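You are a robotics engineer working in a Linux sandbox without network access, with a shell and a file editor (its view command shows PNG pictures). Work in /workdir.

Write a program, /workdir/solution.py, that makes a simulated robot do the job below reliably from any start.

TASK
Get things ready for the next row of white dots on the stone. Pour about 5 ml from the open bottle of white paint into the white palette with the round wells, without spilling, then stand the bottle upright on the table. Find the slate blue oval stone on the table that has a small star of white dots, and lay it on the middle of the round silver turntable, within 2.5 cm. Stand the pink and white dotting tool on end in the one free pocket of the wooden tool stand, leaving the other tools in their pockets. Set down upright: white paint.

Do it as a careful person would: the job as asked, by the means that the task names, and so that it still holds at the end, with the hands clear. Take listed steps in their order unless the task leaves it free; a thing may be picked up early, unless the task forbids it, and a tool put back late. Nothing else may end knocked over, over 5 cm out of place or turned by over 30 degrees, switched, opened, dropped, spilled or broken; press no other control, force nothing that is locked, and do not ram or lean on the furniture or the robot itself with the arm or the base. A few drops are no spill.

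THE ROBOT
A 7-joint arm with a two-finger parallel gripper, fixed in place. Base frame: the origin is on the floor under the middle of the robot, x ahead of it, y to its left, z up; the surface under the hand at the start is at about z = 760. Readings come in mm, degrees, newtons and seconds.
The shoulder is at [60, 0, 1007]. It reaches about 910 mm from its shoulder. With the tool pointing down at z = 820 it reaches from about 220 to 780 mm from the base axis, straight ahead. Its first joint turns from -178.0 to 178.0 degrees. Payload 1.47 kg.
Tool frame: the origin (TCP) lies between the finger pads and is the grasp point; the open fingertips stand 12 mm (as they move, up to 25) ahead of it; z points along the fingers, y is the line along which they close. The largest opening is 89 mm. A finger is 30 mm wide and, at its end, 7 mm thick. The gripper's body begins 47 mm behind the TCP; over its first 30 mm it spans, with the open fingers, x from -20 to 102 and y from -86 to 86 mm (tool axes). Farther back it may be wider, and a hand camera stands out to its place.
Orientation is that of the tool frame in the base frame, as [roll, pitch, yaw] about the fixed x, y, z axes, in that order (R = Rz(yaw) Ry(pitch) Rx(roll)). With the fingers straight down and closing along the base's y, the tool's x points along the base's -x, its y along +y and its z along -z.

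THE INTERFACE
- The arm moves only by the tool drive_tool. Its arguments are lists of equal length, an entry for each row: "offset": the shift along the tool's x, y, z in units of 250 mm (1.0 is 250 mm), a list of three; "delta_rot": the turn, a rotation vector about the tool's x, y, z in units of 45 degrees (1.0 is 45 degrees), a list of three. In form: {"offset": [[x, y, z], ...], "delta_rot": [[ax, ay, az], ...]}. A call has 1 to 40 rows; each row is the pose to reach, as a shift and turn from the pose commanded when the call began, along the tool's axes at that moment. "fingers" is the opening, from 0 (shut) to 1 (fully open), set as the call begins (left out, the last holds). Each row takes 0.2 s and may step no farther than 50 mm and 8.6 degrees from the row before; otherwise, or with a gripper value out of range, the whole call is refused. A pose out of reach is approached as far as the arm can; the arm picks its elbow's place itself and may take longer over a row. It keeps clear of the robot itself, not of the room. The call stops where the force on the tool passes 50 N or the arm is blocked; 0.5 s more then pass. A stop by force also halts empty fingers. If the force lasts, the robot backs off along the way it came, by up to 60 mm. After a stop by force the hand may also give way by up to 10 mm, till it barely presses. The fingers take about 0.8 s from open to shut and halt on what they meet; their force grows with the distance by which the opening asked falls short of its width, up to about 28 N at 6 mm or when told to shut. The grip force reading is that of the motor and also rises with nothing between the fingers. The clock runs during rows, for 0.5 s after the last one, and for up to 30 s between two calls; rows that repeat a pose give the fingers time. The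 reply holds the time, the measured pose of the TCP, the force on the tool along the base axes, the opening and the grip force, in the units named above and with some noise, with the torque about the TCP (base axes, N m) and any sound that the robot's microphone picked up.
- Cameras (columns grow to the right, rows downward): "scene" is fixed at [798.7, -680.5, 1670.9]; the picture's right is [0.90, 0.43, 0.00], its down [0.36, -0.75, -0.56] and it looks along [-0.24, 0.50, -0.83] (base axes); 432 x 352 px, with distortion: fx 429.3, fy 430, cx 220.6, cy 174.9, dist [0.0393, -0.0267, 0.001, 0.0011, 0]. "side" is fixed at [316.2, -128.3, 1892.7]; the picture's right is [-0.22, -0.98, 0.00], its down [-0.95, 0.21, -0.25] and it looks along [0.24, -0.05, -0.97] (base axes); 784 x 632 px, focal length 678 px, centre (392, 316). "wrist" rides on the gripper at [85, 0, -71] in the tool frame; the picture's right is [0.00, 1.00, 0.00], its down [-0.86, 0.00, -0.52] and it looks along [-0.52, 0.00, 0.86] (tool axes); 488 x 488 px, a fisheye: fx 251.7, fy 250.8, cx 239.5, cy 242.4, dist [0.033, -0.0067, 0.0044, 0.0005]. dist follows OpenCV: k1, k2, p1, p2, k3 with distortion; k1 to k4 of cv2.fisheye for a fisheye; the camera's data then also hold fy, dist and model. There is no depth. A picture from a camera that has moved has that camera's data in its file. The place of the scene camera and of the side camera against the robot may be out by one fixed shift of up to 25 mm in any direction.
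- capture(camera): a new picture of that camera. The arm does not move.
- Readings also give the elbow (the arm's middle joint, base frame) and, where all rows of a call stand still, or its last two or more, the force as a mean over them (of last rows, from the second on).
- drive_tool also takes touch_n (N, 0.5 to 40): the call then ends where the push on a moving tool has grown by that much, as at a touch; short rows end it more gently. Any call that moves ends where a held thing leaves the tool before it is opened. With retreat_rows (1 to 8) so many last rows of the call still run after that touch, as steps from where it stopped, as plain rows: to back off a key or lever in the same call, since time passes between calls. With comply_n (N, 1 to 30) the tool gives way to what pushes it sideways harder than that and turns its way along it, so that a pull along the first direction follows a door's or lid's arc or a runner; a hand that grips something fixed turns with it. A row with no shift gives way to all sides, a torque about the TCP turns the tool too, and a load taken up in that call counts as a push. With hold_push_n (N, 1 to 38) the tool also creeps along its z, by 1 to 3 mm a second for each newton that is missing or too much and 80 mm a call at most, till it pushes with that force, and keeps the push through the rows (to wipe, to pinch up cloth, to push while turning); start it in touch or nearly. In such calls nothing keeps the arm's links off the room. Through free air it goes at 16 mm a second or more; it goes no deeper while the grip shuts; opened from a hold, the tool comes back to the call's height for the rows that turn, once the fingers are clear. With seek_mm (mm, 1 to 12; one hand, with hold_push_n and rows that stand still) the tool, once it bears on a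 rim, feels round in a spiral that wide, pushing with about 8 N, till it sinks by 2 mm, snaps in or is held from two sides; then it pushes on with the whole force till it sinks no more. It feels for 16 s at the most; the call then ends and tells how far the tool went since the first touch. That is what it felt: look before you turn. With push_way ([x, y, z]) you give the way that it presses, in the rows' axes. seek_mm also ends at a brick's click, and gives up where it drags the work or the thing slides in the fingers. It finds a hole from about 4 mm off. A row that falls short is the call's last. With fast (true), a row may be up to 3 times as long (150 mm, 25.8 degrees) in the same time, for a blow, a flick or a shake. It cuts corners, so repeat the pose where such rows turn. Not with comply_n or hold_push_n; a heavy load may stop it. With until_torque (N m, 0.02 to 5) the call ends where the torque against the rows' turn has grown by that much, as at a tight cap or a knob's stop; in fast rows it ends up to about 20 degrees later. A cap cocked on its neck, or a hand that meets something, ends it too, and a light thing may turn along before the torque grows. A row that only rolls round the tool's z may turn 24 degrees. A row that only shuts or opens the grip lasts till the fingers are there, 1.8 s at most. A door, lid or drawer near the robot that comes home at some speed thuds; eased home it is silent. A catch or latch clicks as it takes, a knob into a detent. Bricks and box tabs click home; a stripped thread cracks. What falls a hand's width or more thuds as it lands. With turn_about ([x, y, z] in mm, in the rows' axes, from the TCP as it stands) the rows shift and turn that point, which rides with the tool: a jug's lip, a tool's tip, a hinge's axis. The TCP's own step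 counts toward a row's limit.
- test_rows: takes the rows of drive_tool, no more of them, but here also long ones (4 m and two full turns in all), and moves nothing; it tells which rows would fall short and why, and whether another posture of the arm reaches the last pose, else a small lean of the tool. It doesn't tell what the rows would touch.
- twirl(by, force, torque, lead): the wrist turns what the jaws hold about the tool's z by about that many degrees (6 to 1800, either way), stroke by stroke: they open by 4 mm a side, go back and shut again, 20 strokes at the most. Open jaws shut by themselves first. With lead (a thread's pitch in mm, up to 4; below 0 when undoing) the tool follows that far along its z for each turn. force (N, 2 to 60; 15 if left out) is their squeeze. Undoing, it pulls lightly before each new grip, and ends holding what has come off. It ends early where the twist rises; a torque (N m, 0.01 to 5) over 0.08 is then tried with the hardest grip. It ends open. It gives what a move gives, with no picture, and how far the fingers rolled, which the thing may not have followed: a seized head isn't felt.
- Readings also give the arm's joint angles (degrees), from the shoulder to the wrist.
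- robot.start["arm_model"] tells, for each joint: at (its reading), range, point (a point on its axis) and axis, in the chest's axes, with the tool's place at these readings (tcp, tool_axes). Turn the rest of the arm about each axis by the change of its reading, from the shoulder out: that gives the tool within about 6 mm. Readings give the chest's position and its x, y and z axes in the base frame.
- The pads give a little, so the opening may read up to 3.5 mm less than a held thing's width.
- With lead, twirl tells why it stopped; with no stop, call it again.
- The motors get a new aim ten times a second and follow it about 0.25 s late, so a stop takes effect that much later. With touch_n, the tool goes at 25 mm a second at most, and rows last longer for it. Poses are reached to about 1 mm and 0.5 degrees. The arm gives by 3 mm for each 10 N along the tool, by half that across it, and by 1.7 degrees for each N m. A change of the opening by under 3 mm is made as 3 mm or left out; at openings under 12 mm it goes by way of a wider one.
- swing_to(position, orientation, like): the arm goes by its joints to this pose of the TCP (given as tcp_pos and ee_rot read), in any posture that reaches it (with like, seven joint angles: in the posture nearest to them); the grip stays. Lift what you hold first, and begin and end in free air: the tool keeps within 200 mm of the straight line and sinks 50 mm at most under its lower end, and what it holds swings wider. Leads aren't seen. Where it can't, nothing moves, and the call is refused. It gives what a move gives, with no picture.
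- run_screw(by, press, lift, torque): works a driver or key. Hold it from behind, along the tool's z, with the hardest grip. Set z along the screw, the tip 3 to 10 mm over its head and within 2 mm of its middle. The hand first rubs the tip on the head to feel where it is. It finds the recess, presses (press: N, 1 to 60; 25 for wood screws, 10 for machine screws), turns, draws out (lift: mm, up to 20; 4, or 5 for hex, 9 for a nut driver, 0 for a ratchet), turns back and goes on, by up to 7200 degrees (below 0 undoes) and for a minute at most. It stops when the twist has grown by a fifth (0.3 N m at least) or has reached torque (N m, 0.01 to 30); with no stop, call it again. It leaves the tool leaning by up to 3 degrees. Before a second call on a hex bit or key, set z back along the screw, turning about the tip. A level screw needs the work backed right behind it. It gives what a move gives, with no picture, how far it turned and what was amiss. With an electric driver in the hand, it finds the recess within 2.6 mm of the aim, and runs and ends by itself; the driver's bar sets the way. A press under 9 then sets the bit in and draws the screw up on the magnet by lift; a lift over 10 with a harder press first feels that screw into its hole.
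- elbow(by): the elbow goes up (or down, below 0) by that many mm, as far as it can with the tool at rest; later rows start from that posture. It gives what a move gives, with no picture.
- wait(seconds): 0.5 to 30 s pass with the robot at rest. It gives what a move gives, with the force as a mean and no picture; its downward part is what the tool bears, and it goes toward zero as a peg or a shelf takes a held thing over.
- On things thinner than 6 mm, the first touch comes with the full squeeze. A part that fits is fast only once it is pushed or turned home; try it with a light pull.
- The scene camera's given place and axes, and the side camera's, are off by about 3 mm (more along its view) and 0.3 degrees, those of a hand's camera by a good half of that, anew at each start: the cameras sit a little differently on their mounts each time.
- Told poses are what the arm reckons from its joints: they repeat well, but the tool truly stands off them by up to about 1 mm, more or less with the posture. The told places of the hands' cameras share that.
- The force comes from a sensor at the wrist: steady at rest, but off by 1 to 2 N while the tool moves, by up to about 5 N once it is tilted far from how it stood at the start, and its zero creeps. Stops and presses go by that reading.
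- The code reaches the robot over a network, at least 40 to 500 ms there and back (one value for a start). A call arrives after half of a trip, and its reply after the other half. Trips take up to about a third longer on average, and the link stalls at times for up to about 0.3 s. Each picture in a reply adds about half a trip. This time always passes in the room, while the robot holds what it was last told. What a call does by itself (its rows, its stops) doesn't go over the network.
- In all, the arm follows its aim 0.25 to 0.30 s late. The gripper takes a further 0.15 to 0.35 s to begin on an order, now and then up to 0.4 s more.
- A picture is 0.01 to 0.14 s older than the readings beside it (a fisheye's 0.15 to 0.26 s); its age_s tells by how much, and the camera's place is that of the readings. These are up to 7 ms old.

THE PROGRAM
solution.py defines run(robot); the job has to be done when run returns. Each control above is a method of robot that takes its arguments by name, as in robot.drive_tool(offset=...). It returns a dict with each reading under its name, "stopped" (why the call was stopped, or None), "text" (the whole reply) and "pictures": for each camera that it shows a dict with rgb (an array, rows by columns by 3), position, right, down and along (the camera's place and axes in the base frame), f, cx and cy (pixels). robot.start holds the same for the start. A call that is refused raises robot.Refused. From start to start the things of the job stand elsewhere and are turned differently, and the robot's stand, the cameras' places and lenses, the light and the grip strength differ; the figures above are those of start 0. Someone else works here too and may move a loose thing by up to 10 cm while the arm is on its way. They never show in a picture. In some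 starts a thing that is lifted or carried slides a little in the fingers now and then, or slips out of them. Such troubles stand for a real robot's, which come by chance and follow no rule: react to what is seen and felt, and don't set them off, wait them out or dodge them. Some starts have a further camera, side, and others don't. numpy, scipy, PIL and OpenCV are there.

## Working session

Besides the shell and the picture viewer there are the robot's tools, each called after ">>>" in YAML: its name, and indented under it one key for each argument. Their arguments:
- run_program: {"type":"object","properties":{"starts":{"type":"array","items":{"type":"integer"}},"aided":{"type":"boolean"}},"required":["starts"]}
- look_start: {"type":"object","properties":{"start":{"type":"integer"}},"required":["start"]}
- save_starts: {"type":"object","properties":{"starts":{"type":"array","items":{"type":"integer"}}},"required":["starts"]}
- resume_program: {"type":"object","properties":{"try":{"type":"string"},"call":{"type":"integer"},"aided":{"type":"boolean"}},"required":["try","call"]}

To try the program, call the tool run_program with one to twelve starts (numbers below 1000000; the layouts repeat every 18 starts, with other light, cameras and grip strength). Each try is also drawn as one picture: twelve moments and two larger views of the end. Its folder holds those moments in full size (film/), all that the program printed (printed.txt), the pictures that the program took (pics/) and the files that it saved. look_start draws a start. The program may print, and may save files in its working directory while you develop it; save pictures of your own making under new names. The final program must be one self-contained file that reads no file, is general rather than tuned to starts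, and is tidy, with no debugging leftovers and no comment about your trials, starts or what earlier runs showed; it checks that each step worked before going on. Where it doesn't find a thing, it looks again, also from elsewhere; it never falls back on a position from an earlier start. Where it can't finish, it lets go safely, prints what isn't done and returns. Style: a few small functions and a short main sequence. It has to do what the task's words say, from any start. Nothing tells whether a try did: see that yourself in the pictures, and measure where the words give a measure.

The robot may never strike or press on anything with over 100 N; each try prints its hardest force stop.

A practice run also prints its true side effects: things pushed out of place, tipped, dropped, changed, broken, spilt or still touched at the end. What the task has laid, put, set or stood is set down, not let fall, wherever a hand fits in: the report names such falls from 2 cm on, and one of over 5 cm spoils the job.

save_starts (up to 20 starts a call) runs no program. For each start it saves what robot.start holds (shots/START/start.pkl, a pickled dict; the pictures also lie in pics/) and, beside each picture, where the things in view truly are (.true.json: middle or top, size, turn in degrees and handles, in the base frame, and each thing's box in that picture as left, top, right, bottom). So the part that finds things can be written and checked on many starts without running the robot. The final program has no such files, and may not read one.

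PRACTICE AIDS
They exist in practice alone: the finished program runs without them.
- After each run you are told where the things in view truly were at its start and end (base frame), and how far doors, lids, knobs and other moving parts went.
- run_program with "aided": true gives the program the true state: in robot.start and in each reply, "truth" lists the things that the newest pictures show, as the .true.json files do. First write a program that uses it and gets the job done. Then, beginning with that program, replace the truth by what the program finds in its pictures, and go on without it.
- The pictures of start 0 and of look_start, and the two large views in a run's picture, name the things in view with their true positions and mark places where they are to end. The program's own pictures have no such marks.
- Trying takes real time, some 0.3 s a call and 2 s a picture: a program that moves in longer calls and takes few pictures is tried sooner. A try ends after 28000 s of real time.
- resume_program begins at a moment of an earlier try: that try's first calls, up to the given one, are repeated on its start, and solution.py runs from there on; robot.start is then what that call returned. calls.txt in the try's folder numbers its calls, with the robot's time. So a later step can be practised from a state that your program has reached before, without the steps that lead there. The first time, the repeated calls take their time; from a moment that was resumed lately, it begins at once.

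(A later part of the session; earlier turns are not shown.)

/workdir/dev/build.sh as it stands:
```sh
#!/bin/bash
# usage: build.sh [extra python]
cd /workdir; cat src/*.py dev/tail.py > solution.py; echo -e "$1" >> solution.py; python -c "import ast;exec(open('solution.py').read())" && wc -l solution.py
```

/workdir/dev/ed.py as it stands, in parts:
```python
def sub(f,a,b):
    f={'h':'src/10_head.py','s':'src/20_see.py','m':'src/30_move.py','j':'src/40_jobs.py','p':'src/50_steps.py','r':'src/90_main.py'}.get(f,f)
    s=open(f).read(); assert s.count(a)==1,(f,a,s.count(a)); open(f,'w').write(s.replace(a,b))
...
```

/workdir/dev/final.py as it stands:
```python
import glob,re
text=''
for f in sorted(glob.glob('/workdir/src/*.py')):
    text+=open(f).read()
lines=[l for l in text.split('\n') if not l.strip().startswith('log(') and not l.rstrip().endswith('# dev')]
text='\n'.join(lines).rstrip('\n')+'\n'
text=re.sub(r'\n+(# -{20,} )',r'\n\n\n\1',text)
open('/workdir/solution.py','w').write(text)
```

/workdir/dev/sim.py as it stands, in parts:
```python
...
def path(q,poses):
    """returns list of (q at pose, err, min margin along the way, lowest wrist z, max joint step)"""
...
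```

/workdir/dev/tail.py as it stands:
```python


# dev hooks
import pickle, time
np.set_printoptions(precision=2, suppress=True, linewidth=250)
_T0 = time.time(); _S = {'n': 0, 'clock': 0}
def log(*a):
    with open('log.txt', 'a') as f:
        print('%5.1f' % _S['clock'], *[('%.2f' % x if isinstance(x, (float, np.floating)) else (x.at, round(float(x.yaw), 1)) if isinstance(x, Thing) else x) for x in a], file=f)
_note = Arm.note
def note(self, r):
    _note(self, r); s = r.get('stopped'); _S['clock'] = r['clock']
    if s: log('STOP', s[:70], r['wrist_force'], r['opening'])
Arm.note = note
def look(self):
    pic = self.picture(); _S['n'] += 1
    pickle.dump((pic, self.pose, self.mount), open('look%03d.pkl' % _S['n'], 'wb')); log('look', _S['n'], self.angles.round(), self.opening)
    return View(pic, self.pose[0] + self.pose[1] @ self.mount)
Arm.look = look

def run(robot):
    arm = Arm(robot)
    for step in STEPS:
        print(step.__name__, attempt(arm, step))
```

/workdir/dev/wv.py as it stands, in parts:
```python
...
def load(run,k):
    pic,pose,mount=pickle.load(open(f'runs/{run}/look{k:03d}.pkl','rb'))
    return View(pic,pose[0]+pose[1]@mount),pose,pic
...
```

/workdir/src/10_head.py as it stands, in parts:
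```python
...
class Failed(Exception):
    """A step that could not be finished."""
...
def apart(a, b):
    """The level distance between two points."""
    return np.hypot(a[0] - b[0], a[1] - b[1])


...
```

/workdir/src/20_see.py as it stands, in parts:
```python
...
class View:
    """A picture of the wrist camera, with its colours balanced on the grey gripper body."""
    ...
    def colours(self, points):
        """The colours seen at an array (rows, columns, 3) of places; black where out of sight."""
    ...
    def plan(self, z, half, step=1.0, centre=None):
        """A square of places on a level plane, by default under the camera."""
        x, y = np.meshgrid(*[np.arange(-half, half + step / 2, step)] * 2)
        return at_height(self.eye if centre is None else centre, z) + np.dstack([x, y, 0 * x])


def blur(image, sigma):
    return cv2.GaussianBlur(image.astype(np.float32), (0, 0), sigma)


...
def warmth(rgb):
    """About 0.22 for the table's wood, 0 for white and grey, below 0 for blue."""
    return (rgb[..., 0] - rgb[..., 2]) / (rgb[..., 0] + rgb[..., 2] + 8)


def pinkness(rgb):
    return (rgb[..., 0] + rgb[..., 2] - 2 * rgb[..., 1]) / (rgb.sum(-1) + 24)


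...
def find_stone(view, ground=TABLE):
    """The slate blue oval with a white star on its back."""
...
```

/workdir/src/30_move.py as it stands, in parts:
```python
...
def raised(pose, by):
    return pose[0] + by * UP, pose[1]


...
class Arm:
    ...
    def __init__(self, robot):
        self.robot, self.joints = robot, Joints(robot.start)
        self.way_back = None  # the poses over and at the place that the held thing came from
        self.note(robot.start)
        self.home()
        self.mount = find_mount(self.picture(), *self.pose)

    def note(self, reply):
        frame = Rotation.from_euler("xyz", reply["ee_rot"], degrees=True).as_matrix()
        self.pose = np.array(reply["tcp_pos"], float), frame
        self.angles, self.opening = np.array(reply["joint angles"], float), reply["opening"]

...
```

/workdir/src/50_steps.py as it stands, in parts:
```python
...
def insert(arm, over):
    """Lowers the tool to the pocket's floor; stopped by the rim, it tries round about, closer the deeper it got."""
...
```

>>> resume_program:
  try: "058_start1096"
  call: 15
  aided: true

```text
start 1096: the program ran to its end; ended at 31 s after 5 calls; force stops 0; side effects: paint white is still touched; picture: runs/059_start1096/film.png
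truly, at the start (base frame, mm): white paint bottle middle [346.0, 342.0, 810.0], turned -4.0 degrees; paint palette middle [745.0, 231.0, 767.0], turned -165.0 degrees; craft table top [670.0, 100.0, 760.0], turned -90.0 degrees; slate blue oval stone middle [608.0, 191.0, 770.0], turned -87.0 degrees; turntable top top [630.0, -170.0, 793.0], turned -90.0 degrees; pink and white dotting tool middle [753.0, 44.0, 766.0], turned 4.0 degrees; free tool stand pocket top [912.0, -8.0, 768.0], turned -90.0 degrees; paint bottle cap middle [460.0, 350.0, 767.0], turned -90.0 degrees; blue paint pot middle [660.0, 350.0, 774.0], turned -90.0 degrees; small mixing cup middle [595.0, 445.0, 780.0], turned -90.0 degrees; paper towel middle [688.0, 112.0, 760.0], its own corners [[557.0, 260.0, 760.0], [539.0, -19.0, 760.0], [819.0, -37.0, 760.0], [837.0, 243.0, 760.0]], 100% lying open
truly, at the end (base frame, mm): white paint bottle middle [344.0, 343.0, 810.0], turned -11.0 degrees; paint palette middle [745.0, 231.0, 767.0], turned -165.0 degrees; craft table top [670.0, 100.0, 760.0], turned -90.0 degrees; slate blue oval stone middle [608.0, 191.0, 770.0], turned -87.0 degrees; turntable top top [630.0, -170.0, 793.0], turned -90.0 degrees; pink and white dotting tool middle [753.0, 44.0, 766.0], turned 4.0 degrees; free tool stand pocket top [912.0, -8.0, 768.0], turned -90.0 degrees; paint bottle cap middle [460.0, 350.0, 767.0], turned -90.0 degrees; small mixing cup middle [595.0, 445.0, 780.0], turned -90.0 degrees; blue paint pot middle [660.0, 350.0, 774.0], turned -90.0 degrees; bare oval cement stone middle [600.0, 560.0, 769.0], turned -102.0 degrees; wooden stirring stick middle [653.0, 520.0, 761.0], turned -94.0 degrees; pink pot lid middle [700.0, 435.0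, 784.0], turned -90.0 degrees; pink paint pot middle [700.0, 435.0, 773.0], turned -90.0 degrees; teal pot lid middle [715.0, 510.0, 784.0], turned -90.0 degrees; teal paint pot middle [715.0, 510.0, 773.0], turned -90.0 degrees
truly, parts that move: turntable plate turns from 0 (shut) to 360 (open) degrees: -0 at the start, -0 to -0 on the way, -0 at the end
clock: 28.1
tcp_pos: [348.0, 337.9, 867.0]
ee_rot: [-179.9, -69.9, 125.1]
wrist_force: [-0.3, -0.6, 0.7]
mean force: [-0.19, -0.68, 0.65]
moment: [0.07, -0.02, -0.04]
opening: 16.3
gripper_force: 28.0
joint angles: [58.9, 27.6, -41.5, 125.7, 77.1, 95.0, -152.3]
elbow: [178.0, 127.8, 1249.0]
joints allow a turn about the tool's z of: [320.0, -20.0]
chest position: [0.1, 0.1, 1007.0]
chest axes: [[1.0, 0.0, 0.0], [0.0, 1.0, 0.0], [0.0, 0.0, 1.0]]
stopped in row 6: the held thing left the tool; the commanded pose is now the measured one
clock: 30.3
tcp_pos: [348.0, 337.9, 867.0]
ee_rot: [-179.9, -69.9, 125.1]
wrist_force: [-0.2, -0.3, -0.2]
mean force: [-0.06, -0.32, -0.1]
moment: [0.09, -0.04, -0.05]
opening: 16.3
gripper_force: 27.7
joint angles: [58.9, 27.6, -41.5, 125.7, 77.1, 95.0, -152.3]
elbow: [177.8, 127.9, 1248.0]
chest position: [0.1, 0.1, 1007.0]
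chest axes: [[1.0, 0.0, 0.0], [0.0, 1.0, 0.0], [0.0, 0.0, 1.0]]
```

```bash
cd /workdir; python - <<'E'
def sub(p,a,b):
    s=open(p).read(); assert s.count(a)==1,(p,a); open(p,'w').write(s.replace(a,b))
sub('src/30_move.py',"""            self.way_back = None
            raise Failed("the fingers have lost their hold")
""","""            self.note(self.robot.wait(seconds=1))
            over, place = self.way_back  # the fingers may have caught the thing again, hanging lower
            self.way_back = [raised(over, 25), place] if self.opening > 2.5 else None
            raise Failed("the held thing has slipped")
""")
E
dev/build.sh "
def run(robot):
    arm=Arm.__new__(Arm); arm.robot=robot; arm.joints=Joints(pickle.load(open('/workdir/shots/0/start.pkl','rb'))) if 'arm_model' not in robot.start else Joints(robot.start); arm.mount=CAMERA; arm.note(robot.start)
    arm.way_back=[arm.pose, raised(arm.pose,-50)]
    try: arm.call(lambda: dict(robot.start, stopped='the held thing left the tool'))
    except Failed as why: print(why, arm.opening, arm.way_back is not None)
    clear(arm)
    arm.mount = find_mount(arm.picture(), *arm.pose)
    print(attempt(arm, pour_paint))
"
```

```text
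953 solution.py
```

>>> resume_program:
  try: "058_start1096"
  call: 15
  aided: true

```text
start 1096: the program ran to its end; ended at 176 s after 90 calls; force stops 0; side effects: none; picture: runs/060_start1096/film.png
truly, at the start (base frame, mm): white paint bottle middle [346.0, 342.0, 810.0], turned -4.0 degrees; paint palette middle [745.0, 231.0, 767.0], turned -165.0 degrees; craft table top [670.0, 100.0, 760.0], turned -90.0 degrees; slate blue oval stone middle [608.0, 191.0, 770.0], turned -87.0 degrees; turntable top top [630.0, -170.0, 793.0], turned -90.0 degrees; pink and white dotting tool middle [753.0, 44.0, 766.0], turned 4.0 degrees; free tool stand pocket top [912.0, -8.0, 768.0], turned -90.0 degrees; paint bottle cap middle [460.0, 350.0, 767.0], turned -90.0 degrees; blue paint pot middle [660.0, 350.0, 774.0], turned -90.0 degrees; small mixing cup middle [595.0, 445.0, 780.0], turned -90.0 degrees; paper towel middle [688.0, 112.0, 760.0], its own corners [[557.0, 260.0, 760.0], [539.0, -19.0, 760.0], [819.0, -37.0, 760.0], [837.0, 243.0, 760.0]], 100% lying open
truly, at the end (base frame, mm): white paint bottle middle [342.0, 348.0, 810.0], turned -10.0 degrees; paint palette middle [745.0, 231.0, 767.0], turned -165.0 degrees; craft table top [670.0, 100.0, 760.0], turned -90.0 degrees; slate blue oval stone middle [608.0, 191.0, 770.0], turned -87.0 degrees; turntable top top [630.0, -170.0, 793.0], turned -90.0 degrees; pink and white dotting tool middle [753.0, 44.0, 766.0], turned 4.0 degrees; free tool stand pocket top [912.0, -8.0, 768.0], turned -90.0 degrees; paper towel middle [688.0, 112.0, 760.0], its own corners [[557.0, 260.0, 760.0], [539.0, -19.0, 760.0], [819.0, -37.0, 760.0], [837.0, 243.0, 760.0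]], 100% lying open; turntable plate middle [630.0, -170.0, 788.0], turned to -0.0 degrees (shut 0.0, open 360.0); paint bottle cap middle [460.0, 350.0, 767.0], turned -90.0 degrees; cotton swab middle [691.0, -85.0, 762.0], turned -100.0 degrees
truly, parts that move: turntable plate turns from 0 (shut) to 360 (open) degrees: -0 at the start, -0 to -0 on the way, -0 at the end
the held thing has slipped 16.3 True
True
```

```bash
cd /workdir; python dev/final.py; python -c "import ast;ast.parse(open('solution.py').read())"; grep -nE "^\s*log\(|# dev|open\(|pickle|truth" solution.py; awk 'length>120' solution.py; wc -l solution.py; diff solution.py dev/final_058.py; cp solution.py dev/final_061.py
```

```text
907 solution.py
471,474c471,472
<             self.note(self.robot.wait(seconds=1))
<             over, place = self.way_back  # the fingers may have caught the thing again, hanging lower
<             self.way_back = [raised(over, 25), place] if self.opening > 2.5 else None
<             raise Failed("the held thing has slipped")
---
>             self.way_back = None
>             raise Failed("the fingers have lost their hold")
```

>>> run_program:
  starts: [1099,1100,1101,1102,1103,1104,1105,1106,1107,1108,1109,1110]

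```text
start 1099: the program ran to its end; ended at 298 s after 186 calls; force stops 0; side effects: none; picture: runs/061_start1099/film.png
truly, at the start (base frame, mm): white paint bottle middle [426.0, 222.0, 810.0], turned 106.0 degrees; paint palette middle [799.0, 203.0, 767.0], turned -121.0 degrees; craft table top [670.0, 100.0, 760.0], turned -90.0 degrees; slate blue oval stone middle [568.0, 198.0, 770.0], turned -87.0 degrees; turntable top top [630.0, -170.0, 793.0], turned -90.0 degrees; pink and white dotting tool middle [753.0, 44.0, 766.0], turned 4.0 degrees; free tool stand pocket top [912.0, -8.0, 768.0], turned -90.0 degrees; turntable plate middle [630.0, -170.0, 788.0], turned to -0.0 degrees (shut 0.0, open 360.0); black round stone middle [600.0, -330.0, 770.0], turned -82.0 degrees; painting turntable middle [630.0, -170.0, 770.0], turned -90.0 degrees; teal oval stone middle [595.0, -430.0, 769.0], turned -10.0 degrees; varnish brush middle [675.0, -400.0, 765.0], turned 91.0 degrees; cotton swab middle [691.0, -85.0, 762.0], turned -100.0 degrees
truly, at the end (base frame, mm): white paint bottle middle [427.0, 222.0, 810.0], turned 91.0 degrees; paint palette middle [799.0, 203.0, 767.0], turned -121.0 degrees; craft table top [670.0, 100.0, 760.0], turned -90.0 degrees; slate blue oval stone middle [630.0, -170.0, 802.0], turned -107.0 degrees; turntable top top [630.0, -170.0, 793.0], turned -89.0 degrees; pink and white dotting tool middle [914.0, -10.0, 836.0], turned -13.0 degrees; free tool stand pocket top [912.0, -8.0, 768.0], turned -90.0 degrees; paper towel middle [688.0, 112.0, 760.0], its own corners [[557.0, 260.0, 760.0], [540.0, -19.0, 760.0], [819.0, -37.0, 760.0], [837.0, 243.0, 760.0]], 100% lying open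; turntable plate middle [630.0, -170.0, 788.0], turned to 0.5 degrees (shut 0.0, open 360.0); paint bottle cap middle [460.0, 350.0, 767.0], turned -90.0 degrees; cotton swab middle [691.0, -85.0, 762.0], turned -100.0 degrees; painting turntable middle [630.0, -170.0, 770.0], turned -90.0 degrees
truly, parts that move: turntable plate turns from 0 (shut) to 360 (open) degrees: -0 at the start, -0 to 0.6 on the way, 0.5 at the end; right table drawer slides from 0 (shut) to 320 (open) mm: 0 at the start, 0 to 0 on the way, 0 at the end; work lamp head turns from -40 (shut) to 40 (open) degrees: -0 at the start, -0 to -0 on the way, -0 at the end

start 1100: the program ran to its end; ended at 253 s after 150 calls; force stops 0; side effects: none; picture: runs/061_start1100/film.png
truly, at the start (base frame, mm): white paint bottle middle [261.0, 107.0, 810.0], turned 114.0 degrees; paint palette middle [711.0, 56.0, 767.0], turned -167.0 degrees; craft table top [620.0, -50.0, 760.0], turned -90.0 degrees; slate blue oval stone middle [511.0, -38.0, 770.0], turned -87.0 degrees; turntable top top [580.0, -320.0, 793.0], turned -90.0 degrees; pink and white dotting tool middle [703.0, -106.0, 766.0], turned 4.0 degrees; free tool stand pocket top [862.0, -158.0, 768.0], turned -90.0 degrees; paper towel middle [638.0, -38.0, 760.0], its own corners [[507.0, 110.0, 760.0], [489.0, -169.0, 760.0], [769.0, -187.0, 760.0], [787.0, 93.0, 760.0]], 100% lying open; cotton swab middle [641.0, -235.0, 762.0], turned -100.0 degrees; turntable plate middle [580.0, -320.0, 788.0], turned to -0.0 degrees (shut 0.0, open 360.0); cotton swab middle [663.0, -235.0, 762.0], turned -93.0 degrees; painting turntable middle [580.0, -320.0, 770.0], turned -90.0 degrees; cotton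 swab middle [685.0, -235.0, 762.0], turned -86.0 degrees; paint bottle cap middle [410.0, 200.0, 767.0], turned -90.0 degrees; blue paint pot middle [610.0, 200.0, 774.0], turned -90.0 degrees; rinsing water cup middle [750.0, -285.0, 798.0], turned -90.0 degrees
truly, at the end (base frame, mm): white paint bottle middle [262.0, 106.0, 810.0], turned 113.0 degrees; paint palette middle [712.0, 55.0, 767.0], turned -167.0 degrees; craft table top [620.0, -50.0, 760.0], turned -90.0 degrees; slate blue oval stone middle [579.0, -319.0, 802.0], turned -121.0 degrees; turntable top top [580.0, -320.0, 793.0], turned -90.0 degrees; pink and white dotting tool middle [864.0, -160.0, 836.0], turned -49.0 degrees; free tool stand pocket top [862.0, -158.0, 768.0], turned -90.0 degrees; paint bottle cap middle [410.0, 200.0, 767.0], turned -90.0 degrees; blue paint pot middle [610.0, 200.0, 774.0], turned -90.0 degrees; paper towel middle [638.0, -39.0, 760.0], its own corners [[507.0, 109.0, 760.0], [490.0, -170.0, 760.0], [769.0, -187.0, 760.0], [787.0, 92.0, 760.0]], 100% lying open; small mixing cup middle [545.0, 295.0, 780.0], turned -90.0 degrees; work lamp head middle [860.0, -3.0, 1171.0], turned to -0.0 degrees (shut -40.0, open 40.0); paint bottle cap middle [750.0, 240.0, 856.0], turned -105.0 degrees; pink pot lid middle [650.0, 285.0, 784.0], turned -90.0 degrees; pink paint pot middle [650.0, 285.0, 773.0], turned -90.0 degrees
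truly, parts that move: turntable plate turns from 0 (shut) to 360 (open) degrees: -0 at the start, -0.2 to -0 on the way, -0.2 at the end; work lamp head turns from -40 (shut) to 40 (open) degrees: -0 at the start, -0 to -0 on the way, -0 at the end

start 1101: the program ran to its end; ended at 225 s after 133 calls; force stops 0; side effects: none; picture: runs/061_start1101/film.png
truly, at the start (base frame, mm): white paint bottle middle [285.0, 415.0, 810.0], turned -149.0 degrees; paint palette middle [731.0, 325.0, 767.0], turned -131.0 degrees; craft table top [620.0, 200.0, 760.0], turned -90.0 degrees; slate blue oval stone middle [530.0, 88.0, 770.0], turned -87.0 degrees; turntable top top [580.0, -70.0, 793.0], turned -90.0 degrees; pink and white dotting tool middle [703.0, 144.0, 766.0], turned 4.0 degrees; free tool stand pocket top [862.0, 92.0, 768.0], turned -90.0 degrees; turntable plate middle [580.0, -70.0, 788.0], turned to -0.0 degrees (shut 0.0, open 360.0); painting turntable middle [580.0, -70.0, 770.0], turned -90.0 degrees; cotton swab middle [641.0, 15.0, 762.0], turned -100.0 degrees; cotton swab middle [663.0, 15.0, 762.0], turned -93.0 degrees; black round stone middle [550.0, -230.0, 770.0], turned -82.0 degrees; cotton swab middle [685.0, 15.0, 762.0], turned -86.0 degrees; paper towel middle [638.0, 212.0, 760.0], its own corners [[507.0, 360.0, 760.0], [490.0, 81.0, 760.0], [769.0, 63.0, 760.0], [787.0, 343.0, 760.0]], 100% lying open
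truly, at the end (base frame, mm): white paint bottle middle [284.0, 416.0, 810.0], turned -150.0 degrees; paint palette middle [731.0, 325.0, 767.0], turned -131.0 degrees; craft table top [620.0, 200.0, 760.0], turned -90.0 degrees; slate blue oval stone middle [580.0, -70.0, 802.0], turned -99.0 degrees; turntable top top [580.0, -70.0, 793.0], turned -90.0 degrees; pink and white dotting tool middle [864.0, 90.0, 836.0], turned -27.0 degrees; free tool stand pocket top [862.0, 92.0, 768.0], turned -90.0 degrees; turntable plate middle [580.0, -70.0, 788.0], turned to 0.3 degrees (shut 0.0, open 360.0); painting turntable middle [580.0, -70.0, 770.0], turned -90.0 degrees; cotton swab middle [641.0, 15.0, 762.0], turned -100.0 degrees; cotton swab middle [663.0, 15.0, 762.0], turned -93.0 degrees; paper towel middle [638.0, 212.0, 760.0], its own corners [[507.0, 360.0, 760.0], [490.0, 81.0, 760.0], [769.0, 63.0, 760.0], [787.0, 343.0, 760.0]], 100% lying open; cotton swab middle [685.0, 15.0, 762.0], turned -86.0 degrees; rinsing water cup middle [750.0, -35.0, 798.0], turned -90.0 degrees; work lamp head middle [860.0, 247.0, 1171.0], turned to -0.0 degrees (shut -40.0, open 40.0)
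truly, parts that move: turntable plate turns from 0 (shut) to 360 (open) degrees: -0 at the start, -0 to 0.6 on the way, 0.3 at the end; work lamp head turns from -40 (shut) to 40 (open) degrees: -0 at the start, -0 to -0 on the way, -0 at the end; right table drawer slides from 0 (shut) to 320 (open) mm: 0 at the start, 0 to 0 on the way, 0 at the end

start 1102: the program ran to its end; ended at 258 s after 155 calls; force stops 0; side effects: none; picture: runs/061_start1102/film.png
truly, at the start (base frame, mm): white paint bottle middle [335.0, 228.0, 810.0], turned -78.0 degrees; paint palette middle [725.0, 61.0, 767.0], turned 84.0 degrees; craft table top [620.0, -50.0, 760.0], turned -90.0 degrees; slate blue oval stone middle [531.0, -38.0, 770.0], turned -87.0 degrees; turntable top top [580.0, -320.0, 793.0], turned -90.0 degrees; pink and white dotting tool middle [703.0, -106.0, 766.0], turned 4.0 degrees; free tool stand pocket top [862.0, -158.0, 768.0], turned -90.0 degrees; turntable plate middle [580.0, -320.0, 788.0], turned to -0.0 degrees (shut 0.0, open 360.0); painting turntable middle [580.0, -320.0, 770.0], turned -90.0 degrees; cotton swab middle [641.0, -235.0, 762.0], turned -100.0 degrees; paper towel middle [638.0, -38.0, 760.0], its own corners [[507.0, 110.0, 760.0], [489.0, -169.0, 760.0], [769.0, -187.0, 760.0], [787.0, 93.0, 760.0]], 100% lying open; cotton swab middle [663.0, -235.0, 762.0], turned -93.0 degrees; cotton swab middle [685.0, -235.0, 762.0], turned -86.0 degrees; rinsing water cup middle [750.0, -285.0, 798.0], turned -90.0 degrees; black round stone middle [550.0, -480.0, 770.0], turned -82.0 degrees; paint bottle cap middle [410.0, 200.0, 767.0], turned -90.0 degrees
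truly, at the end (base frame, mm): white paint bottle middle [335.0, 227.0, 810.0], turned -80.0 degrees; paint palette middle [725.0, 61.0, 767.0], turned 84.0 degrees; craft table top [620.0, -50.0, 760.0], turned -90.0 degrees; slate blue oval stone middle [580.0, -320.0, 802.0], turned -121.0 degrees; turntable top top [580.0, -320.0, 793.0], turned -90.0 degrees; pink and white dotting tool middle [866.0, -160.0, 835.0], turned -13.0 degrees; free tool stand pocket top [862.0, -158.0, 768.0], turned -90.0 degrees; paint bottle cap middle [410.0, 200.0, 767.0], turned -90.0 degrees; blue paint pot middle [610.0, 200.0, 774.0], turned -90.0 degrees; paper towel middle [638.0, -38.0, 760.0], its own corners [[507.0, 111.0, 760.0], [489.0, -169.0, 760.0], [768.0, -187.0, 760.0], [787.0, 92.0, 760.0]], 100% lying open; small mixing cup middle [545.0, 295.0, 780.0], turned -90.0 degrees; work lamp head middle [860.0, -3.0, 1171.0], turned to -0.0 degrees (shut -40.0, open 40.0); paint bottle cap middle [750.0, 240.0, 856.0], turned -105.0 degrees; pink pot lid middle [650.0, 285.0, 784.0], turned -90.0 degrees; pink paint pot middle [650.0, 285.0, 773.0], turned -90.0 degrees
truly, parts that move: turntable plate turns from 0 (shut) to 360 (open) degrees: -0 at the start, -0.4 to -0 on the way, -0.4 at the end; work lamp head turns from -40 (shut) to 40 (open) degrees: -0 at the start, -0 to -0 on the way, -0 at the end

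start 1103: the program ran to its end; ended at 253 s after 130 calls; force stops 0; side effects: none; picture: runs/061_start1103/film.png
truly, at the start (base frame, mm): white paint bottle middle [368.0, 210.0, 810.0], turned 5.0 degrees; paint palette middle [563.0, 359.0, 766.0], turned -176.0 degrees; craft table top [670.0, 200.0, 760.0], turned -90.0 degrees; slate blue oval stone middle [710.0, 342.0, 770.0], turned -87.0 degrees; turntable top top [630.0, -70.0, 793.0], turned -90.0 degrees; pink and white dotting tool middle [753.0, 144.0, 766.0], turned 4.0 degrees; free tool stand pocket top [912.0, 92.0, 768.0], turned -90.0 degrees; paint bottle cap middle [460.0, 450.0, 767.0], turned -90.0 degrees; paper towel middle [688.0, 212.0, 760.0], its own corners [[557.0, 360.0, 760.0], [540.0, 81.0, 760.0], [819.0, 63.0, 760.0], [837.0, 343.0, 760.0]], 100% lying open; blue paint pot middle [660.0, 450.0, 774.0], turned -90.0 degrees; small mixing cup middle [595.0, 545.0, 780.0], turned -90.0 degrees
truly, at the end (base frame, mm): white paint bottle middle [368.0, 211.0, 810.0], turned 4.0 degrees; paint palette middle [563.0, 359.0, 766.0], turned -176.0 degrees; craft table top [670.0, 200.0, 760.0], turned -90.0 degrees; slate blue oval stone middle [631.0, -71.0, 802.0], turned -97.0 degrees; turntable top top [630.0, -70.0, 793.0], turned -89.0 degrees; pink and white dotting tool middle [914.0, 90.0, 836.0], turned -54.0 degrees; free tool stand pocket top [912.0, 92.0, 768.0], turned -90.0 degrees; turntable plate middle [630.0, -70.0, 788.0], turned to 1.4 degrees (shut 0.0, open 360.0); cotton swab middle [691.0, 15.0, 762.0], turned -100.0 degrees; cotton swab middle [713.0, 15.0, 762.0], turned -93.0 degrees; paper towel middle [688.0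, 212.0, 760.0], its own corners [[557.0, 360.0, 760.0], [539.0, 81.0, 760.0], [819.0, 63.0, 760.0], [837.0, 343.0, 760.0]], 100% lying open; cotton swab middle [735.0, 15.0, 762.0], turned -86.0 degrees
truly, parts that move: turntable plate turns from 0 (shut) to 360 (open) degrees: -0 at the start, -1.4 to 1.4 on the way, 1.4 at the end

start 1104: the program ran to its end; ended at 313 s after 157 calls; force stops 0; side effects: none; picture: runs/061_start1104/film.png
truly, at the start (base frame, mm): white paint bottle middle [238.0, 85.0, 810.0], turned 101.0 degrees; paint palette middle [752.0, 202.0, 767.0], turned -69.0 degrees; craft table top [620.0, 100.0, 760.0], turned -90.0 degrees; slate blue oval stone middle [517.0, 194.0, 770.0], turned -87.0 degrees; turntable top top [580.0, -170.0, 793.0], turned -90.0 degrees; pink and white dotting tool middle [703.0, 44.0, 766.0], turned 4.0 degrees; free tool stand pocket top [862.0, -8.0, 768.0], turned -90.0 degrees; turntable plate middle [580.0, -170.0, 788.0], turned to -0.0 degrees (shut 0.0, open 360.0); painting turntable middle [580.0, -170.0, 770.0], turned -90.0 degrees; cotton swab middle [641.0, -85.0, 762.0], turned -100.0 degrees; cotton swab middle [663.0, -85.0, 762.0], turned -93.0 degrees; cotton swab middle [685.0, -85.0, 762.0], turned -86.0 degrees; paper towel middle [638.0, 112.0, 760.0], its own corners [[507.0, 260.0, 760.0], [489.0, -19.0, 760.0], [769.0, -37.0, 760.0], [787.0, 243.0, 760.0]], 100% lying open; black round stone middle [550.0, -330.0, 770.0], turned -82.0 degrees; rinsing water cup middle [750.0, -135.0, 798.0], turned -90.0 degrees; right table drawer middle [419.0, -280.0, 659.0], slid to 0.0 (shut 0.0, open 320.0)
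truly, at the end (base frame, mm): white paint bottle middle [238.0, 83.0, 810.0], turned 100.0 degrees; paint palette middle [752.0, 202.0, 767.0], turned -69.0 degrees; craft table top [620.0, 100.0, 760.0], turned -90.0 degrees; slate blue oval stone middle [580.0, -170.0, 802.0], turned -108.0 degrees; turntable top top [580.0, -170.0, 793.0], turned -90.0 degrees; pink and white dotting tool middle [865.0, -10.0, 836.0], turned -41.0 degrees; free tool stand pocket top [863.0, -8.0, 768.0], turned -90.0 degrees; paper towel middle [638.0, 111.0, 760.0], its own corners [[507.0, 259.0, 760.0], [490.0, -20.0, 760.0], [769.0, -37.0, 760.0], [786.0, 242.0, 760.0]], 100% lying open; turntable plate middle [580.0, -170.0, 788.0], turned to 0.1 degrees (shut 0.0, open 360.0); cotton swab middle [641.0, -85.0, 762.0], turned -100.0 degrees; work lamp head middle [860.0, 147.0, 1171.0], turned to -0.0 degrees (shut -40.0, open 40.0); cotton swab middle [663.0, -85.0, 762.0], turned -93.0 degrees; painting turntable middle [580.0, -170.0, 770.0], turned -90.0 degrees; paint bottle cap middle [410.0, 350.0, 767.0], turned -90.0 degrees; cotton swab middle [685.0, -85.0, 762.0], turned -86.0 degrees
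truly, parts that move: turntable plate turns from 0 (shut) to 360 (open) degrees: -0 at the start, -0 to 0.1 on the way, 0.1 at the end; right table drawer slides from 0 (shut) to 320 (open) mm: 0 at the start, 0 to 0 on the way, 0 at the end; work lamp head turns from -40 (shut) to 40 (open) degrees: -0 at the start, -0 to -0 on the way, -0 at the end

start 1105: the program ran to its end; ended at 307 s after 150 calls; force stops 0; side effects: none; picture: runs/061_start1105/film.png
truly, at the start (base frame, mm): white paint bottle middle [434.0, 166.0, 810.0], turned 71.0 degrees; paint palette middle [618.0, 272.0, 767.0], turned 49.0 degrees; craft table top [620.0, 150.0, 760.0], turned -90.0 degrees; slate blue oval stone middle [766.0, 263.0, 770.0], turned -87.0 degrees; turntable top top [580.0, -120.0, 793.0], turned -90.0 degrees; pink and white dotting tool middle [703.0, 94.0, 766.0], turned 4.0 degrees; free tool stand pocket top [862.0, 42.0, 768.0], turned -90.0 degrees; turntable plate middle [580.0, -120.0, 788.0], turned to -0.0 degrees (shut 0.0, open 360.0); painting turntable middle [580.0, -120.0, 770.0], turned -90.0 degrees; cotton swab middle [641.0, -35.0, 762.0], turned -100.0 degrees; cotton swab middle [663.0, -35.0, 762.0], turned -93.0 degrees; black round stone middle [550.0, -280.0, 770.0], turned -82.0 degrees; cotton swab middle [685.0, -35.0, 762.0], turned -86.0 degrees
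truly, at the end (base frame, mm): white paint bottle middle [433.0, 166.0, 810.0], turned 71.0 degrees; paint palette middle [619.0, 272.0, 767.0], turned 49.0 degrees; craft table top [620.0, 150.0, 760.0], turned -90.0 degrees; slate blue oval stone middle [582.0, -120.0, 802.0], turned -103.0 degrees; turntable top top [580.0, -120.0, 793.0], turned -89.0 degrees; pink and white dotting tool middle [864.0, 40.0, 836.0], turned -46.0 degrees; free tool stand pocket top [862.0, 42.0, 768.0], turned -90.0 degrees; turntable plate middle [580.0, -120.0, 788.0], turned to 0.6 degrees (shut 0.0, open 360.0); paper towel middle [638.0, 162.0, 760.0], its own corners [[508.0, 310.0, 760.0], [490.0, 31.0, 760.0], [769.0, 13.0, 760.0], [787.0, 293.0, 760.0]], 100% lying open; cotton swab middle [641.0, -35.0, 762.0], turned -100.0 degrees; painting turntable middle [580.0, -120.0, 770.0], turned -90.0 degrees; cotton swab middle [663.0, -35.0, 762.0], turned -93.0 degrees; cotton swab middle [685.0, -35.0, 762.0], turned -86.0 degrees; work lamp head middle [860.0, 197.0, 1171.0], turned to -0.0 degrees (shut -40.0, open 40.0)
truly, parts that move: turntable plate turns from 0 (shut) to 360 (open) degrees: -0 at the start, -0 to 0.6 on the way, 0.6 at the end; work lamp head turns from -40 (shut) to 40 (open) degrees: -0 at the start, -0 to -0 on the way, -0 at the end; dial turns from 0 (shut) to 355 (open) degrees: 0 at the start, 0 to 0 on the way, 0 at the end; right table drawer slides from 0 (shut) to 320 (open) mm: 0 at the start, 0 to 0 on the way, 0 at the end

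start 1106: the program ran to its end; ended at 241 s after 139 calls; force stops 0; side effects: none; picture: runs/061_start1106/film.png
truly, at the start (base frame, mm): white paint bottle middle [431.0, 351.0, 810.0], turned -100.0 degrees; paint palette middle [724.0, 189.0, 767.0], turned 112.0 degrees; craft table top [620.0, 150.0, 760.0], turned -90.0 degrees; slate blue oval stone middle [527.0, 163.0, 770.0], turned -87.0 degrees; turntable top top [580.0, -120.0, 793.0], turned -90.0 degrees; pink and white dotting tool middle [703.0, 94.0, 766.0], turned 4.0 degrees; free tool stand pocket top [862.0, 42.0, 768.0], turned -90.0 degrees; turntable plate middle [580.0, -120.0, 788.0], turned to -0.0 degrees (shut 0.0, open 360.0); paper towel middle [638.0, 162.0, 760.0], its own corners [[507.0, 310.0, 760.0], [489.0, 31.0, 760.0], [769.0, 13.0, 760.0], [787.0, 293.0, 760.0]], 100% lying open; cotton swab middle [641.0, -35.0, 762.0], turned -100.0 degrees; cotton swab middle [663.0, -35.0, 762.0], turned -93.0 degrees; cotton swab middle [685.0, -35.0, 762.0], turned -86.0 degrees; paint bottle cap middle [410.0, 400.0, 767.0], turned -90.0 degrees
truly, at the end (base frame, mm): white paint bottle middle [431.0, 355.0, 810.0], turned -92.0 degrees; paint palette middle [724.0, 189.0, 767.0], turned 112.0 degrees; craft table top [620.0, 150.0, 760.0], turned -90.0 degrees; slate blue oval stone middle [580.0, -120.0, 802.0], turned -101.0 degrees; turntable top top [580.0, -120.0, 793.0], turned -90.0 degrees; pink and white dotting tool middle [864.0, 43.0, 836.0], turned -12.0 degrees; free tool stand pocket top [862.0, 42.0, 768.0], turned -90.0 degrees; turntable plate middle [580.0, -120.0, 788.0], turned to 0.4 degrees (shut 0.0, open 360.0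); paper towel middle [638.0, 162.0, 760.0], its own corners [[507.0, 310.0, 760.0], [490.0, 31.0, 760.0], [769.0, 13.0, 760.0], [787.0, 293.0, 760.0]], 100% lying open; cotton swab middle [641.0, -35.0, 762.0], turned -100.0 degrees; cotton swab middle [663.0, -35.0, 762.0], turned -93.0 degrees; cotton swab middle [685.0, -35.0, 762.0], turned -86.0 degrees; work lamp head middle [860.0, 197.0, 1171.0], turned to -0.0 degrees (shut -40.0, open 40.0)
truly, parts that move: turntable plate turns from 0 (shut) to 360 (open) degrees: -0 at the start, -0 to 0.4 on the way, 0.4 at the end; work lamp head turns from -40 (shut) to 40 (open) degrees: -0 at the start, -0 to -0 on the way, -0 at the end

start 1107: the program ran to its end; ended at 297 s after 135 calls; force stops 0; side effects: none; picture: runs/061_start1107/film.png
truly, at the start (base frame, mm): white paint bottle middle [461.0, 548.0, 810.0], turned 165.0 degrees; paint palette middle [542.0, 266.0, 767.0], turned -103.0 degrees; craft table top [620.0, 250.0, 760.0], turned -90.0 degrees; slate blue oval stone middle [521.0, 402.0, 769.0], turned -87.0 degrees; turntable top top [580.0, -20.0, 793.0], turned -90.0 degrees; pink and white dotting tool middle [703.0, 194.0, 766.0], turned 4.0 degrees; free tool stand pocket top [862.0, 142.0, 768.0], turned -90.0 degrees; paint bottle cap middle [410.0, 500.0, 767.0], turned -90.0 degrees; paper towel middle [638.0, 262.0, 760.0], its own corners [[507.0, 410.0, 760.0], [490.0, 131.0, 760.0], [769.0, 113.0, 760.0], [787.0, 393.0, 760.0]], 100% lying open; blue paint pot middle [610.0, 500.0, 774.0], turned -90.0 degrees; small mixing cup middle [545.0, 595.0, 780.0], turned -90.0 degrees; cotton swab middle [641.0, 65.0, 762.0], turned -100.0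 degrees; cotton swab middle [663.0, 65.0, 762.0], turned -93.0 degrees; turntable plate middle [580.0, -20.0, 788.0], turned to -0.0 degrees (shut 0.0, open 360.0); pink pot lid middle [650.0, 585.0, 784.0], turned -90.0 degrees; cotton swab middle [685.0, 65.0, 762.0], turned -86.0 degrees
truly, at the end (base frame, mm): white paint bottle middle [461.0, 548.0, 810.0], turned 165.0 degrees; paint palette middle [542.0, 266.0, 767.0], turned -103.0 degrees; craft table top [620.0, 250.0, 760.0], turned -90.0 degrees; slate blue oval stone middle [581.0, -20.0, 802.0], turned -90.0 degrees; turntable top top [580.0, -20.0, 793.0], turned -88.0 degrees; pink and white dotting tool middle [864.0, 141.0, 836.0], turned -11.0 degrees; free tool stand pocket top [862.0, 142.0, 768.0], turned -90.0 degrees; turntable plate middle [580.0, -20.0, 788.0], turned to 1.5 degrees (shut 0.0, open 360.0); painting turntable middle [580.0, -20.0, 770.0], turned -90.0 degrees; cotton swab middle [641.0, 65.0, 762.0], turned -100.0 degrees; cotton swab middle [663.0, 65.0, 762.0], turned -93.0 degrees; cotton swab middle [685.0, 65.0, 762.0], turned -86.0 degrees; black round stone middle [550.0, -180.0, 770.0], turned -82.0 degrees; rinsing water cup middle [750.0, 15.0, 798.0], turned -90.0 degrees; paper towel middle [638.0, 262.0, 760.0], its own corners [[507.0, 410.0, 760.0], [490.0, 131.0, 760.0], [769.0, 113.0, 760.0], [787.0, 393.0, 760.0]], 100% lying open
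truly, parts that move: turntable plate turns from 0 (shut) to 360 (open) degrees: -0 at the start, -1.6 to 1.5 on the way, 1.5 at the end

start 1108: the program ran to its end; ended at 263 s after 145 calls; force stops 0; side effects: none; picture: runs/061_start1108/film.png
truly, at the start (base frame, mm): white paint bottle middle [362.0, 393.0, 810.0], turned -125.0 degrees; paint palette middle [553.0, 381.0, 767.0], turned 21.0 degrees; craft table top [620.0, 250.0, 760.0], turned -90.0 degrees; slate blue oval stone middle [553.0, 149.0, 770.0], turned -87.0 degrees; turntable top top [580.0, -20.0, 793.0], turned -90.0 degrees; pink and white dotting tool middle [703.0, 194.0, 766.0], turned 4.0 degrees; free tool stand pocket top [862.0, 142.0, 768.0], turned -90.0 degrees; paint bottle cap middle [410.0, 500.0, 767.0], turned -90.0 degrees
truly, at the end (base frame, mm): white paint bottle middle [362.0, 395.0, 810.0], turned -125.0 degrees; paint palette middle [553.0, 380.0, 767.0], turned 21.0 degrees; craft table top [620.0, 250.0, 760.0], turned -90.0 degrees; slate blue oval stone middle [581.0, -19.0, 802.0], turned -92.0 degrees; turntable top top [580.0, -20.0, 793.0], turned -90.0 degrees; pink and white dotting tool middle [864.0, 142.0, 836.0], turned -15.0 degrees; free tool stand pocket top [862.0, 142.0, 768.0], turned -90.0 degrees; turntable plate middle [580.0, -20.0, 788.0], turned to -0.1 degrees (shut 0.0, open 360.0); cotton swab middle [641.0, 65.0, 762.0], turned -100.0 degrees; cotton swab middle [663.0, 65.0, 762.0], turned -93.0 degrees; cotton swab middle [685.0, 65.0, 762.0], turned -86.0 degrees; black round stone middle [550.0, -180.0, 770.0], turned -82.0 degrees; rinsing water cup middle [750.0, 15.0, 798.0], turned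 -90.0 degrees; paper towel middle [638.0, 262.0, 760.0], its own corners [[507.0, 410.0, 760.0], [490.0, 131.0, 760.0], [769.0, 114.0, 760.0], [787.0, 393.0, 760.0]], 100% lying open
truly, parts that move: turntable plate turns from 0 (shut) to 360 (open) degrees: -0 at the start, -0.2 to -0 on the way, -0.1 at the end

start 1109: the program ran to its end; ended at 323 s after 202 calls; force stops 0; side effects: none; picture: runs/061_start1109/film.png
truly, at the start (base frame, mm): white paint bottle middle [428.0, 313.0, 810.0], turned -76.0 degrees; paint palette middle [576.0, 287.0, 767.0], turned -101.0 degrees; craft table top [620.0, 200.0, 760.0], turned -90.0 degrees; slate blue oval stone middle [780.0, 261.0, 769.0], turned -87.0 degrees; turntable top top [580.0, -70.0, 793.0], turned -90.0 degrees; pink and white dotting tool middle [703.0, 144.0, 766.0], turned 4.0 degrees; free tool stand pocket top [862.0, 92.0, 768.0], turned -90.0 degrees; paint bottle cap middle [410.0, 450.0, 767.0], turned -90.0 degrees
truly, at the end (base frame, mm): white paint bottle middle [427.0, 318.0, 810.0], turned -65.0 degrees; paint palette middle [576.0, 287.0, 767.0], turned -101.0 degrees; craft table top [620.0, 200.0, 760.0], turned -90.0 degrees; slate blue oval stone middle [780.0, 261.0, 769.0], turned -87.0 degrees; turntable top top [580.0, -70.0, 793.0], turned -90.0 degrees; pink and white dotting tool middle [863.0, 89.0, 836.0], turned -76.0 degrees; free tool stand pocket top [862.0, 92.0, 768.0], turned -90.0 degrees; turntable plate middle [580.0, -70.0, 788.0], turned to -0.0 degrees (shut 0.0, open 360.0); cotton swab middle [641.0, 15.0, 762.0], turned -100.0 degrees; cotton swab middle [663.0, 15.0, 762.0], turned -93.0 degrees;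 paper towel middle [638.0, 212.0, 760.0], its own corners [[507.0, 360.0, 760.0], [490.0, 81.0, 760.0], [769.0, 63.0, 760.0], [787.0, 343.0, 760.0]], 100% lying open; cotton swab middle [685.0, 15.0, 762.0], turned -86.0 degrees; rinsing water cup middle [750.0, -35.0, 798.0], turned -90.0 degrees; work lamp head middle [860.0, 247.0, 1171.0], turned to -0.0 degrees (shut -40.0, open 40.0)
truly, parts that move: turntable plate turns from 0 (shut) to 360 (open) degrees: -0 at the start, -0 to -0 on the way, -0 at the end; work lamp head turns from -40 (shut) to 40 (open) degrees: -0 at the start, -0 to -0 on the way, -0 at the end
Step broken off: the stone does not stay in its place.
Step broken off: the stone is no longer where it was seen.
Step broken off: the stone does not stay in its place.
Step broken off: the stone is no longer where it was seen.
Not done: lay the stone on the turntable.

start 1110: the program ran to its end; ended at 274 s after 153 calls; force stops 0; side effects: none; picture: runs/061_start1110/film.png
truly, at the start (base frame, mm): white paint bottle middle [292.0, 279.0, 810.0], turned 158.0 degrees; paint palette middle [670.0, 258.0, 767.0], turned -58.0 degrees; craft table top [620.0, 150.0, 760.0], turned -90.0 degrees; slate blue oval stone middle [511.0, 77.0, 770.0], turned -87.0 degrees; turntable top top [580.0, -120.0, 793.0], turned -90.0 degrees; pink and white dotting tool middle [703.0, 94.0, 766.0], turned 4.0 degrees; free tool stand pocket top [862.0, 42.0, 768.0], turned -90.0 degrees; black round stone middle [550.0, -280.0, 770.0], turned -82.0 degrees; teal oval stone middle [545.0, -380.0, 769.0], turned -10.0 degrees; turntable plate middle [580.0, -120.0, 788.0], turned to -0.0 degrees (shut 0.0, open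 360.0); painting turntable middle [580.0, -120.0, 770.0], turned -90.0 degrees; varnish brush middle [625.0, -350.0, 765.0], turned 91.0 degrees; right table drawer middle [419.0, -230.0, 659.0], slid to 0.0 (shut 0.0, open 320.0); purple mandala stone middle [550.0, -505.0, 769.0], turned -100.0 degrees
truly, at the end (base frame, mm): white paint bottle middle [292.0, 279.0, 810.0], turned 162.0 degrees; paint palette middle [669.0, 257.0, 767.0], turned -59.0 degrees; craft table top [620.0, 150.0, 760.0], turned -90.0 degrees; slate blue oval stone middle [579.0, -119.0, 802.0], turned -104.0 degrees; turntable top top [580.0, -120.0, 793.0], turned -90.0 degrees; pink and white dotting tool middle [864.0, 39.0, 836.0], turned -59.0 degrees; free tool stand pocket top [862.0, 42.0, 768.0], turned -90.0 degrees; turntable plate middle [580.0, -120.0, 788.0], turned to 0.3 degrees (shut 0.0, open 360.0); paper towel middle [638.0, 162.0, 760.0], its own corners [[507.0, 310.0, 760.0], [491.0, 33.0, 766.0], [769.0, 13.0, 760.0], [786.0, 293.0, 760.0]], 100% lying open; cotton swab middle [641.0, -35.0, 762.0], turned -100.0 degrees; painting turntable middle [580.0, -120.0, 770.0], turned -90.0 degrees; cotton swab middle [663.0, -35.0, 762.0], turned -93.0 degrees; cotton swab middle [685.0, -35.0, 762.0], turned -86.0 degrees; work lamp head middle [860.0, 197.0, 1171.0], turned to -0.0 degrees (shut -40.0, open 40.0)
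truly, parts that move: turntable plate turns from 0 (shut) to 360 (open) degrees: -0 at the start, -0 to 0.3 on the way, 0.3 at the end; right table drawer slides from 0 (shut) to 320 (open) mm: 0 at the start, 0 to 0 on the way, 0 at the end; work lamp head turns from -40 (shut) to 40 (open) degrees: -0 at the start, -0 to -0 on the way, -0 at the end; left table drawer slides from 0 (shut) to 320 (open) mm: 0 at the start, 0 to 0 on the way, 0 at the end
Step broken off: the held thing has slipped.
```

```bash
cd /workdir; cat > dev/st.py <<'E'
import sys,glob,json,os; sys.path.insert(0,'dev')
from wv import *
def loadp(f):
    p=json.load(open(f[:-4]+'.json')); p['rgb']=np.array(Image.open(f).convert('RGB')); return View(p,np.array(p['position'],float))
if __name__=='__main__':
  d=sys.argv[1]; c=np.array([*map(float,sys.argv[2].split(',')),770]); ims=[]
  for f in sorted(glob.glob(d+'/pics/*_wrist.png'))[int(sys.argv[3]):int(sys.argv[4])]:
    v=loadp(f)
    if apart(v.eye,c)>330: continue
    S=list(find_stone(v)); print(os.path.basename(f),v.eye.round(),[(s.at.round(1),round(s.yaw)) for s in S])
    rgb=v.colours(v.plan(770,70,0.7,c)); b=blur(rgb,1.7); m=(warmth(b)<-0.075)&(abs(pinkness(b))<0.045)
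    im=Image.fromarray(np.vstack([np.clip(rgb*1.3,0,255),np.dstack([m*255]*3)]).astype('u1')); ImageDraw.Draw(im).text((2,2),os.path.basename(f)[:3],fill=(255,0,0)); ims.append(im)
  ims=ims[:14]; n=7; w,h=ims[0].size; M=Image.new('RGB',(w*n,h*((len(ims)+n-1)//n)))
  for k,i in enumerate(ims): M.paste(i,(w*(k%n),h*(k//n)))
  M.save('v/m.png')
E
ls runs/061_start1109/pics/*_wrist.png | wc -l; grep -n swing runs/061_start1109/calls.txt | tr '\n' ' '; echo; grep -n swing runs/061_start1110/calls.txt | tr '\n' ' '; echo; python dev/st.py runs/061_start1109 780,261 -42 -5
```

```text
81
1:1 3.2 s swing_to 14:14 23.9 s swing_to 104:104 161.0 s swing_to 123:123 187.8 s swing_to 136:136 207.9 s swing_to 155:155 234.0 s swing_to 172:172 258.2 s swing_to 191:191 292.2 s swing_to 201:201 321.0 s swing_to 
1:1 3.7 s swing_to 10:10 19.3 s swing_to 76:76 124.0 s swing_to 96:96 156.1 s swing_to 120:120 197.8 s swing_to 139:139 232.3 s swing_to 152:152 272.2 s swing_to 
103_wrist.png [531. 322. 848.] []
106_wrist.png [531. 322. 847.] []
108_wrist.png [531. 322. 846.] []
110_wrist.png [530. 322. 846.] []
113_wrist.png [531. 322. 845.] []
115_wrist.png [531. 323. 844.] []
117_wrist.png [536. 305. 891.] [(array([773.1, 261.4, 770. ]), 177)]
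137_wrist.png [ 505.   80. 1195.] [(array([774.6, 263.8, 770. ]), -172)]
139_wrist.png [ 776.  263. 1018.] [(array([766.3, 264.9, 770. ]), -148)]
141_wrist.png [794. 279. 982.] [(array([768. , 263.7, 770. ]), -160)]
143_wrist.png [798. 274. 981.] [(array([766.4, 264. , 770. ]), -150)]
146_wrist.png [795. 278. 981.] [(array([768.4, 263. , 770. ]), -159)]
148_wrist.png [798. 273. 982.] [(array([766.4, 264.4, 770. ]), -149)]
158_wrist.png [ 508.   80. 1195.] [(array([774.5, 263.3, 770. ]), -172)]
160_wrist.png [ 776.  264. 1020.] [(array([769.2, 264.8, 770. ]), -159)]
163_wrist.png [798. 275. 981.] []
173_wrist.png [ 507.   79. 1196.] [(array([774.6, 263.3, 770. ]), -172)]
175_wrist.png [ 777.  262. 1019.] [(array([769. , 264.9, 770. ]), -159)]
177_wrist.png [799. 276. 981.] [(array([766.2, 263.8, 770. ]), -149)]
179_wrist.png [794. 278. 982.] [(array([768.5, 263.8, 770. ]), -161)]
182_wrist.png [798. 274. 981.] [(array([766.4, 264.1, 770. ]), -149)]
184_wrist.png [794. 278. 980.] [(array([768.4, 263.8, 770. ]), -161)]
194_wrist.png [ 507.   80. 1195.] [(array([774.5, 263.2, 770. ]), -172)]
196_wrist.png [ 776.  261. 1018.] [(array([769.2, 264.6, 770. ]), -159)]
198_wrist.png [799. 275. 981.] [(array([766.4, 263.9, 770. ]), -150)]
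200_wrist.png [794. 278. 982.] [(array([768.3, 263.9, 770. ]), -158)]
202_wrist.png [799. 273. 981.] []
```

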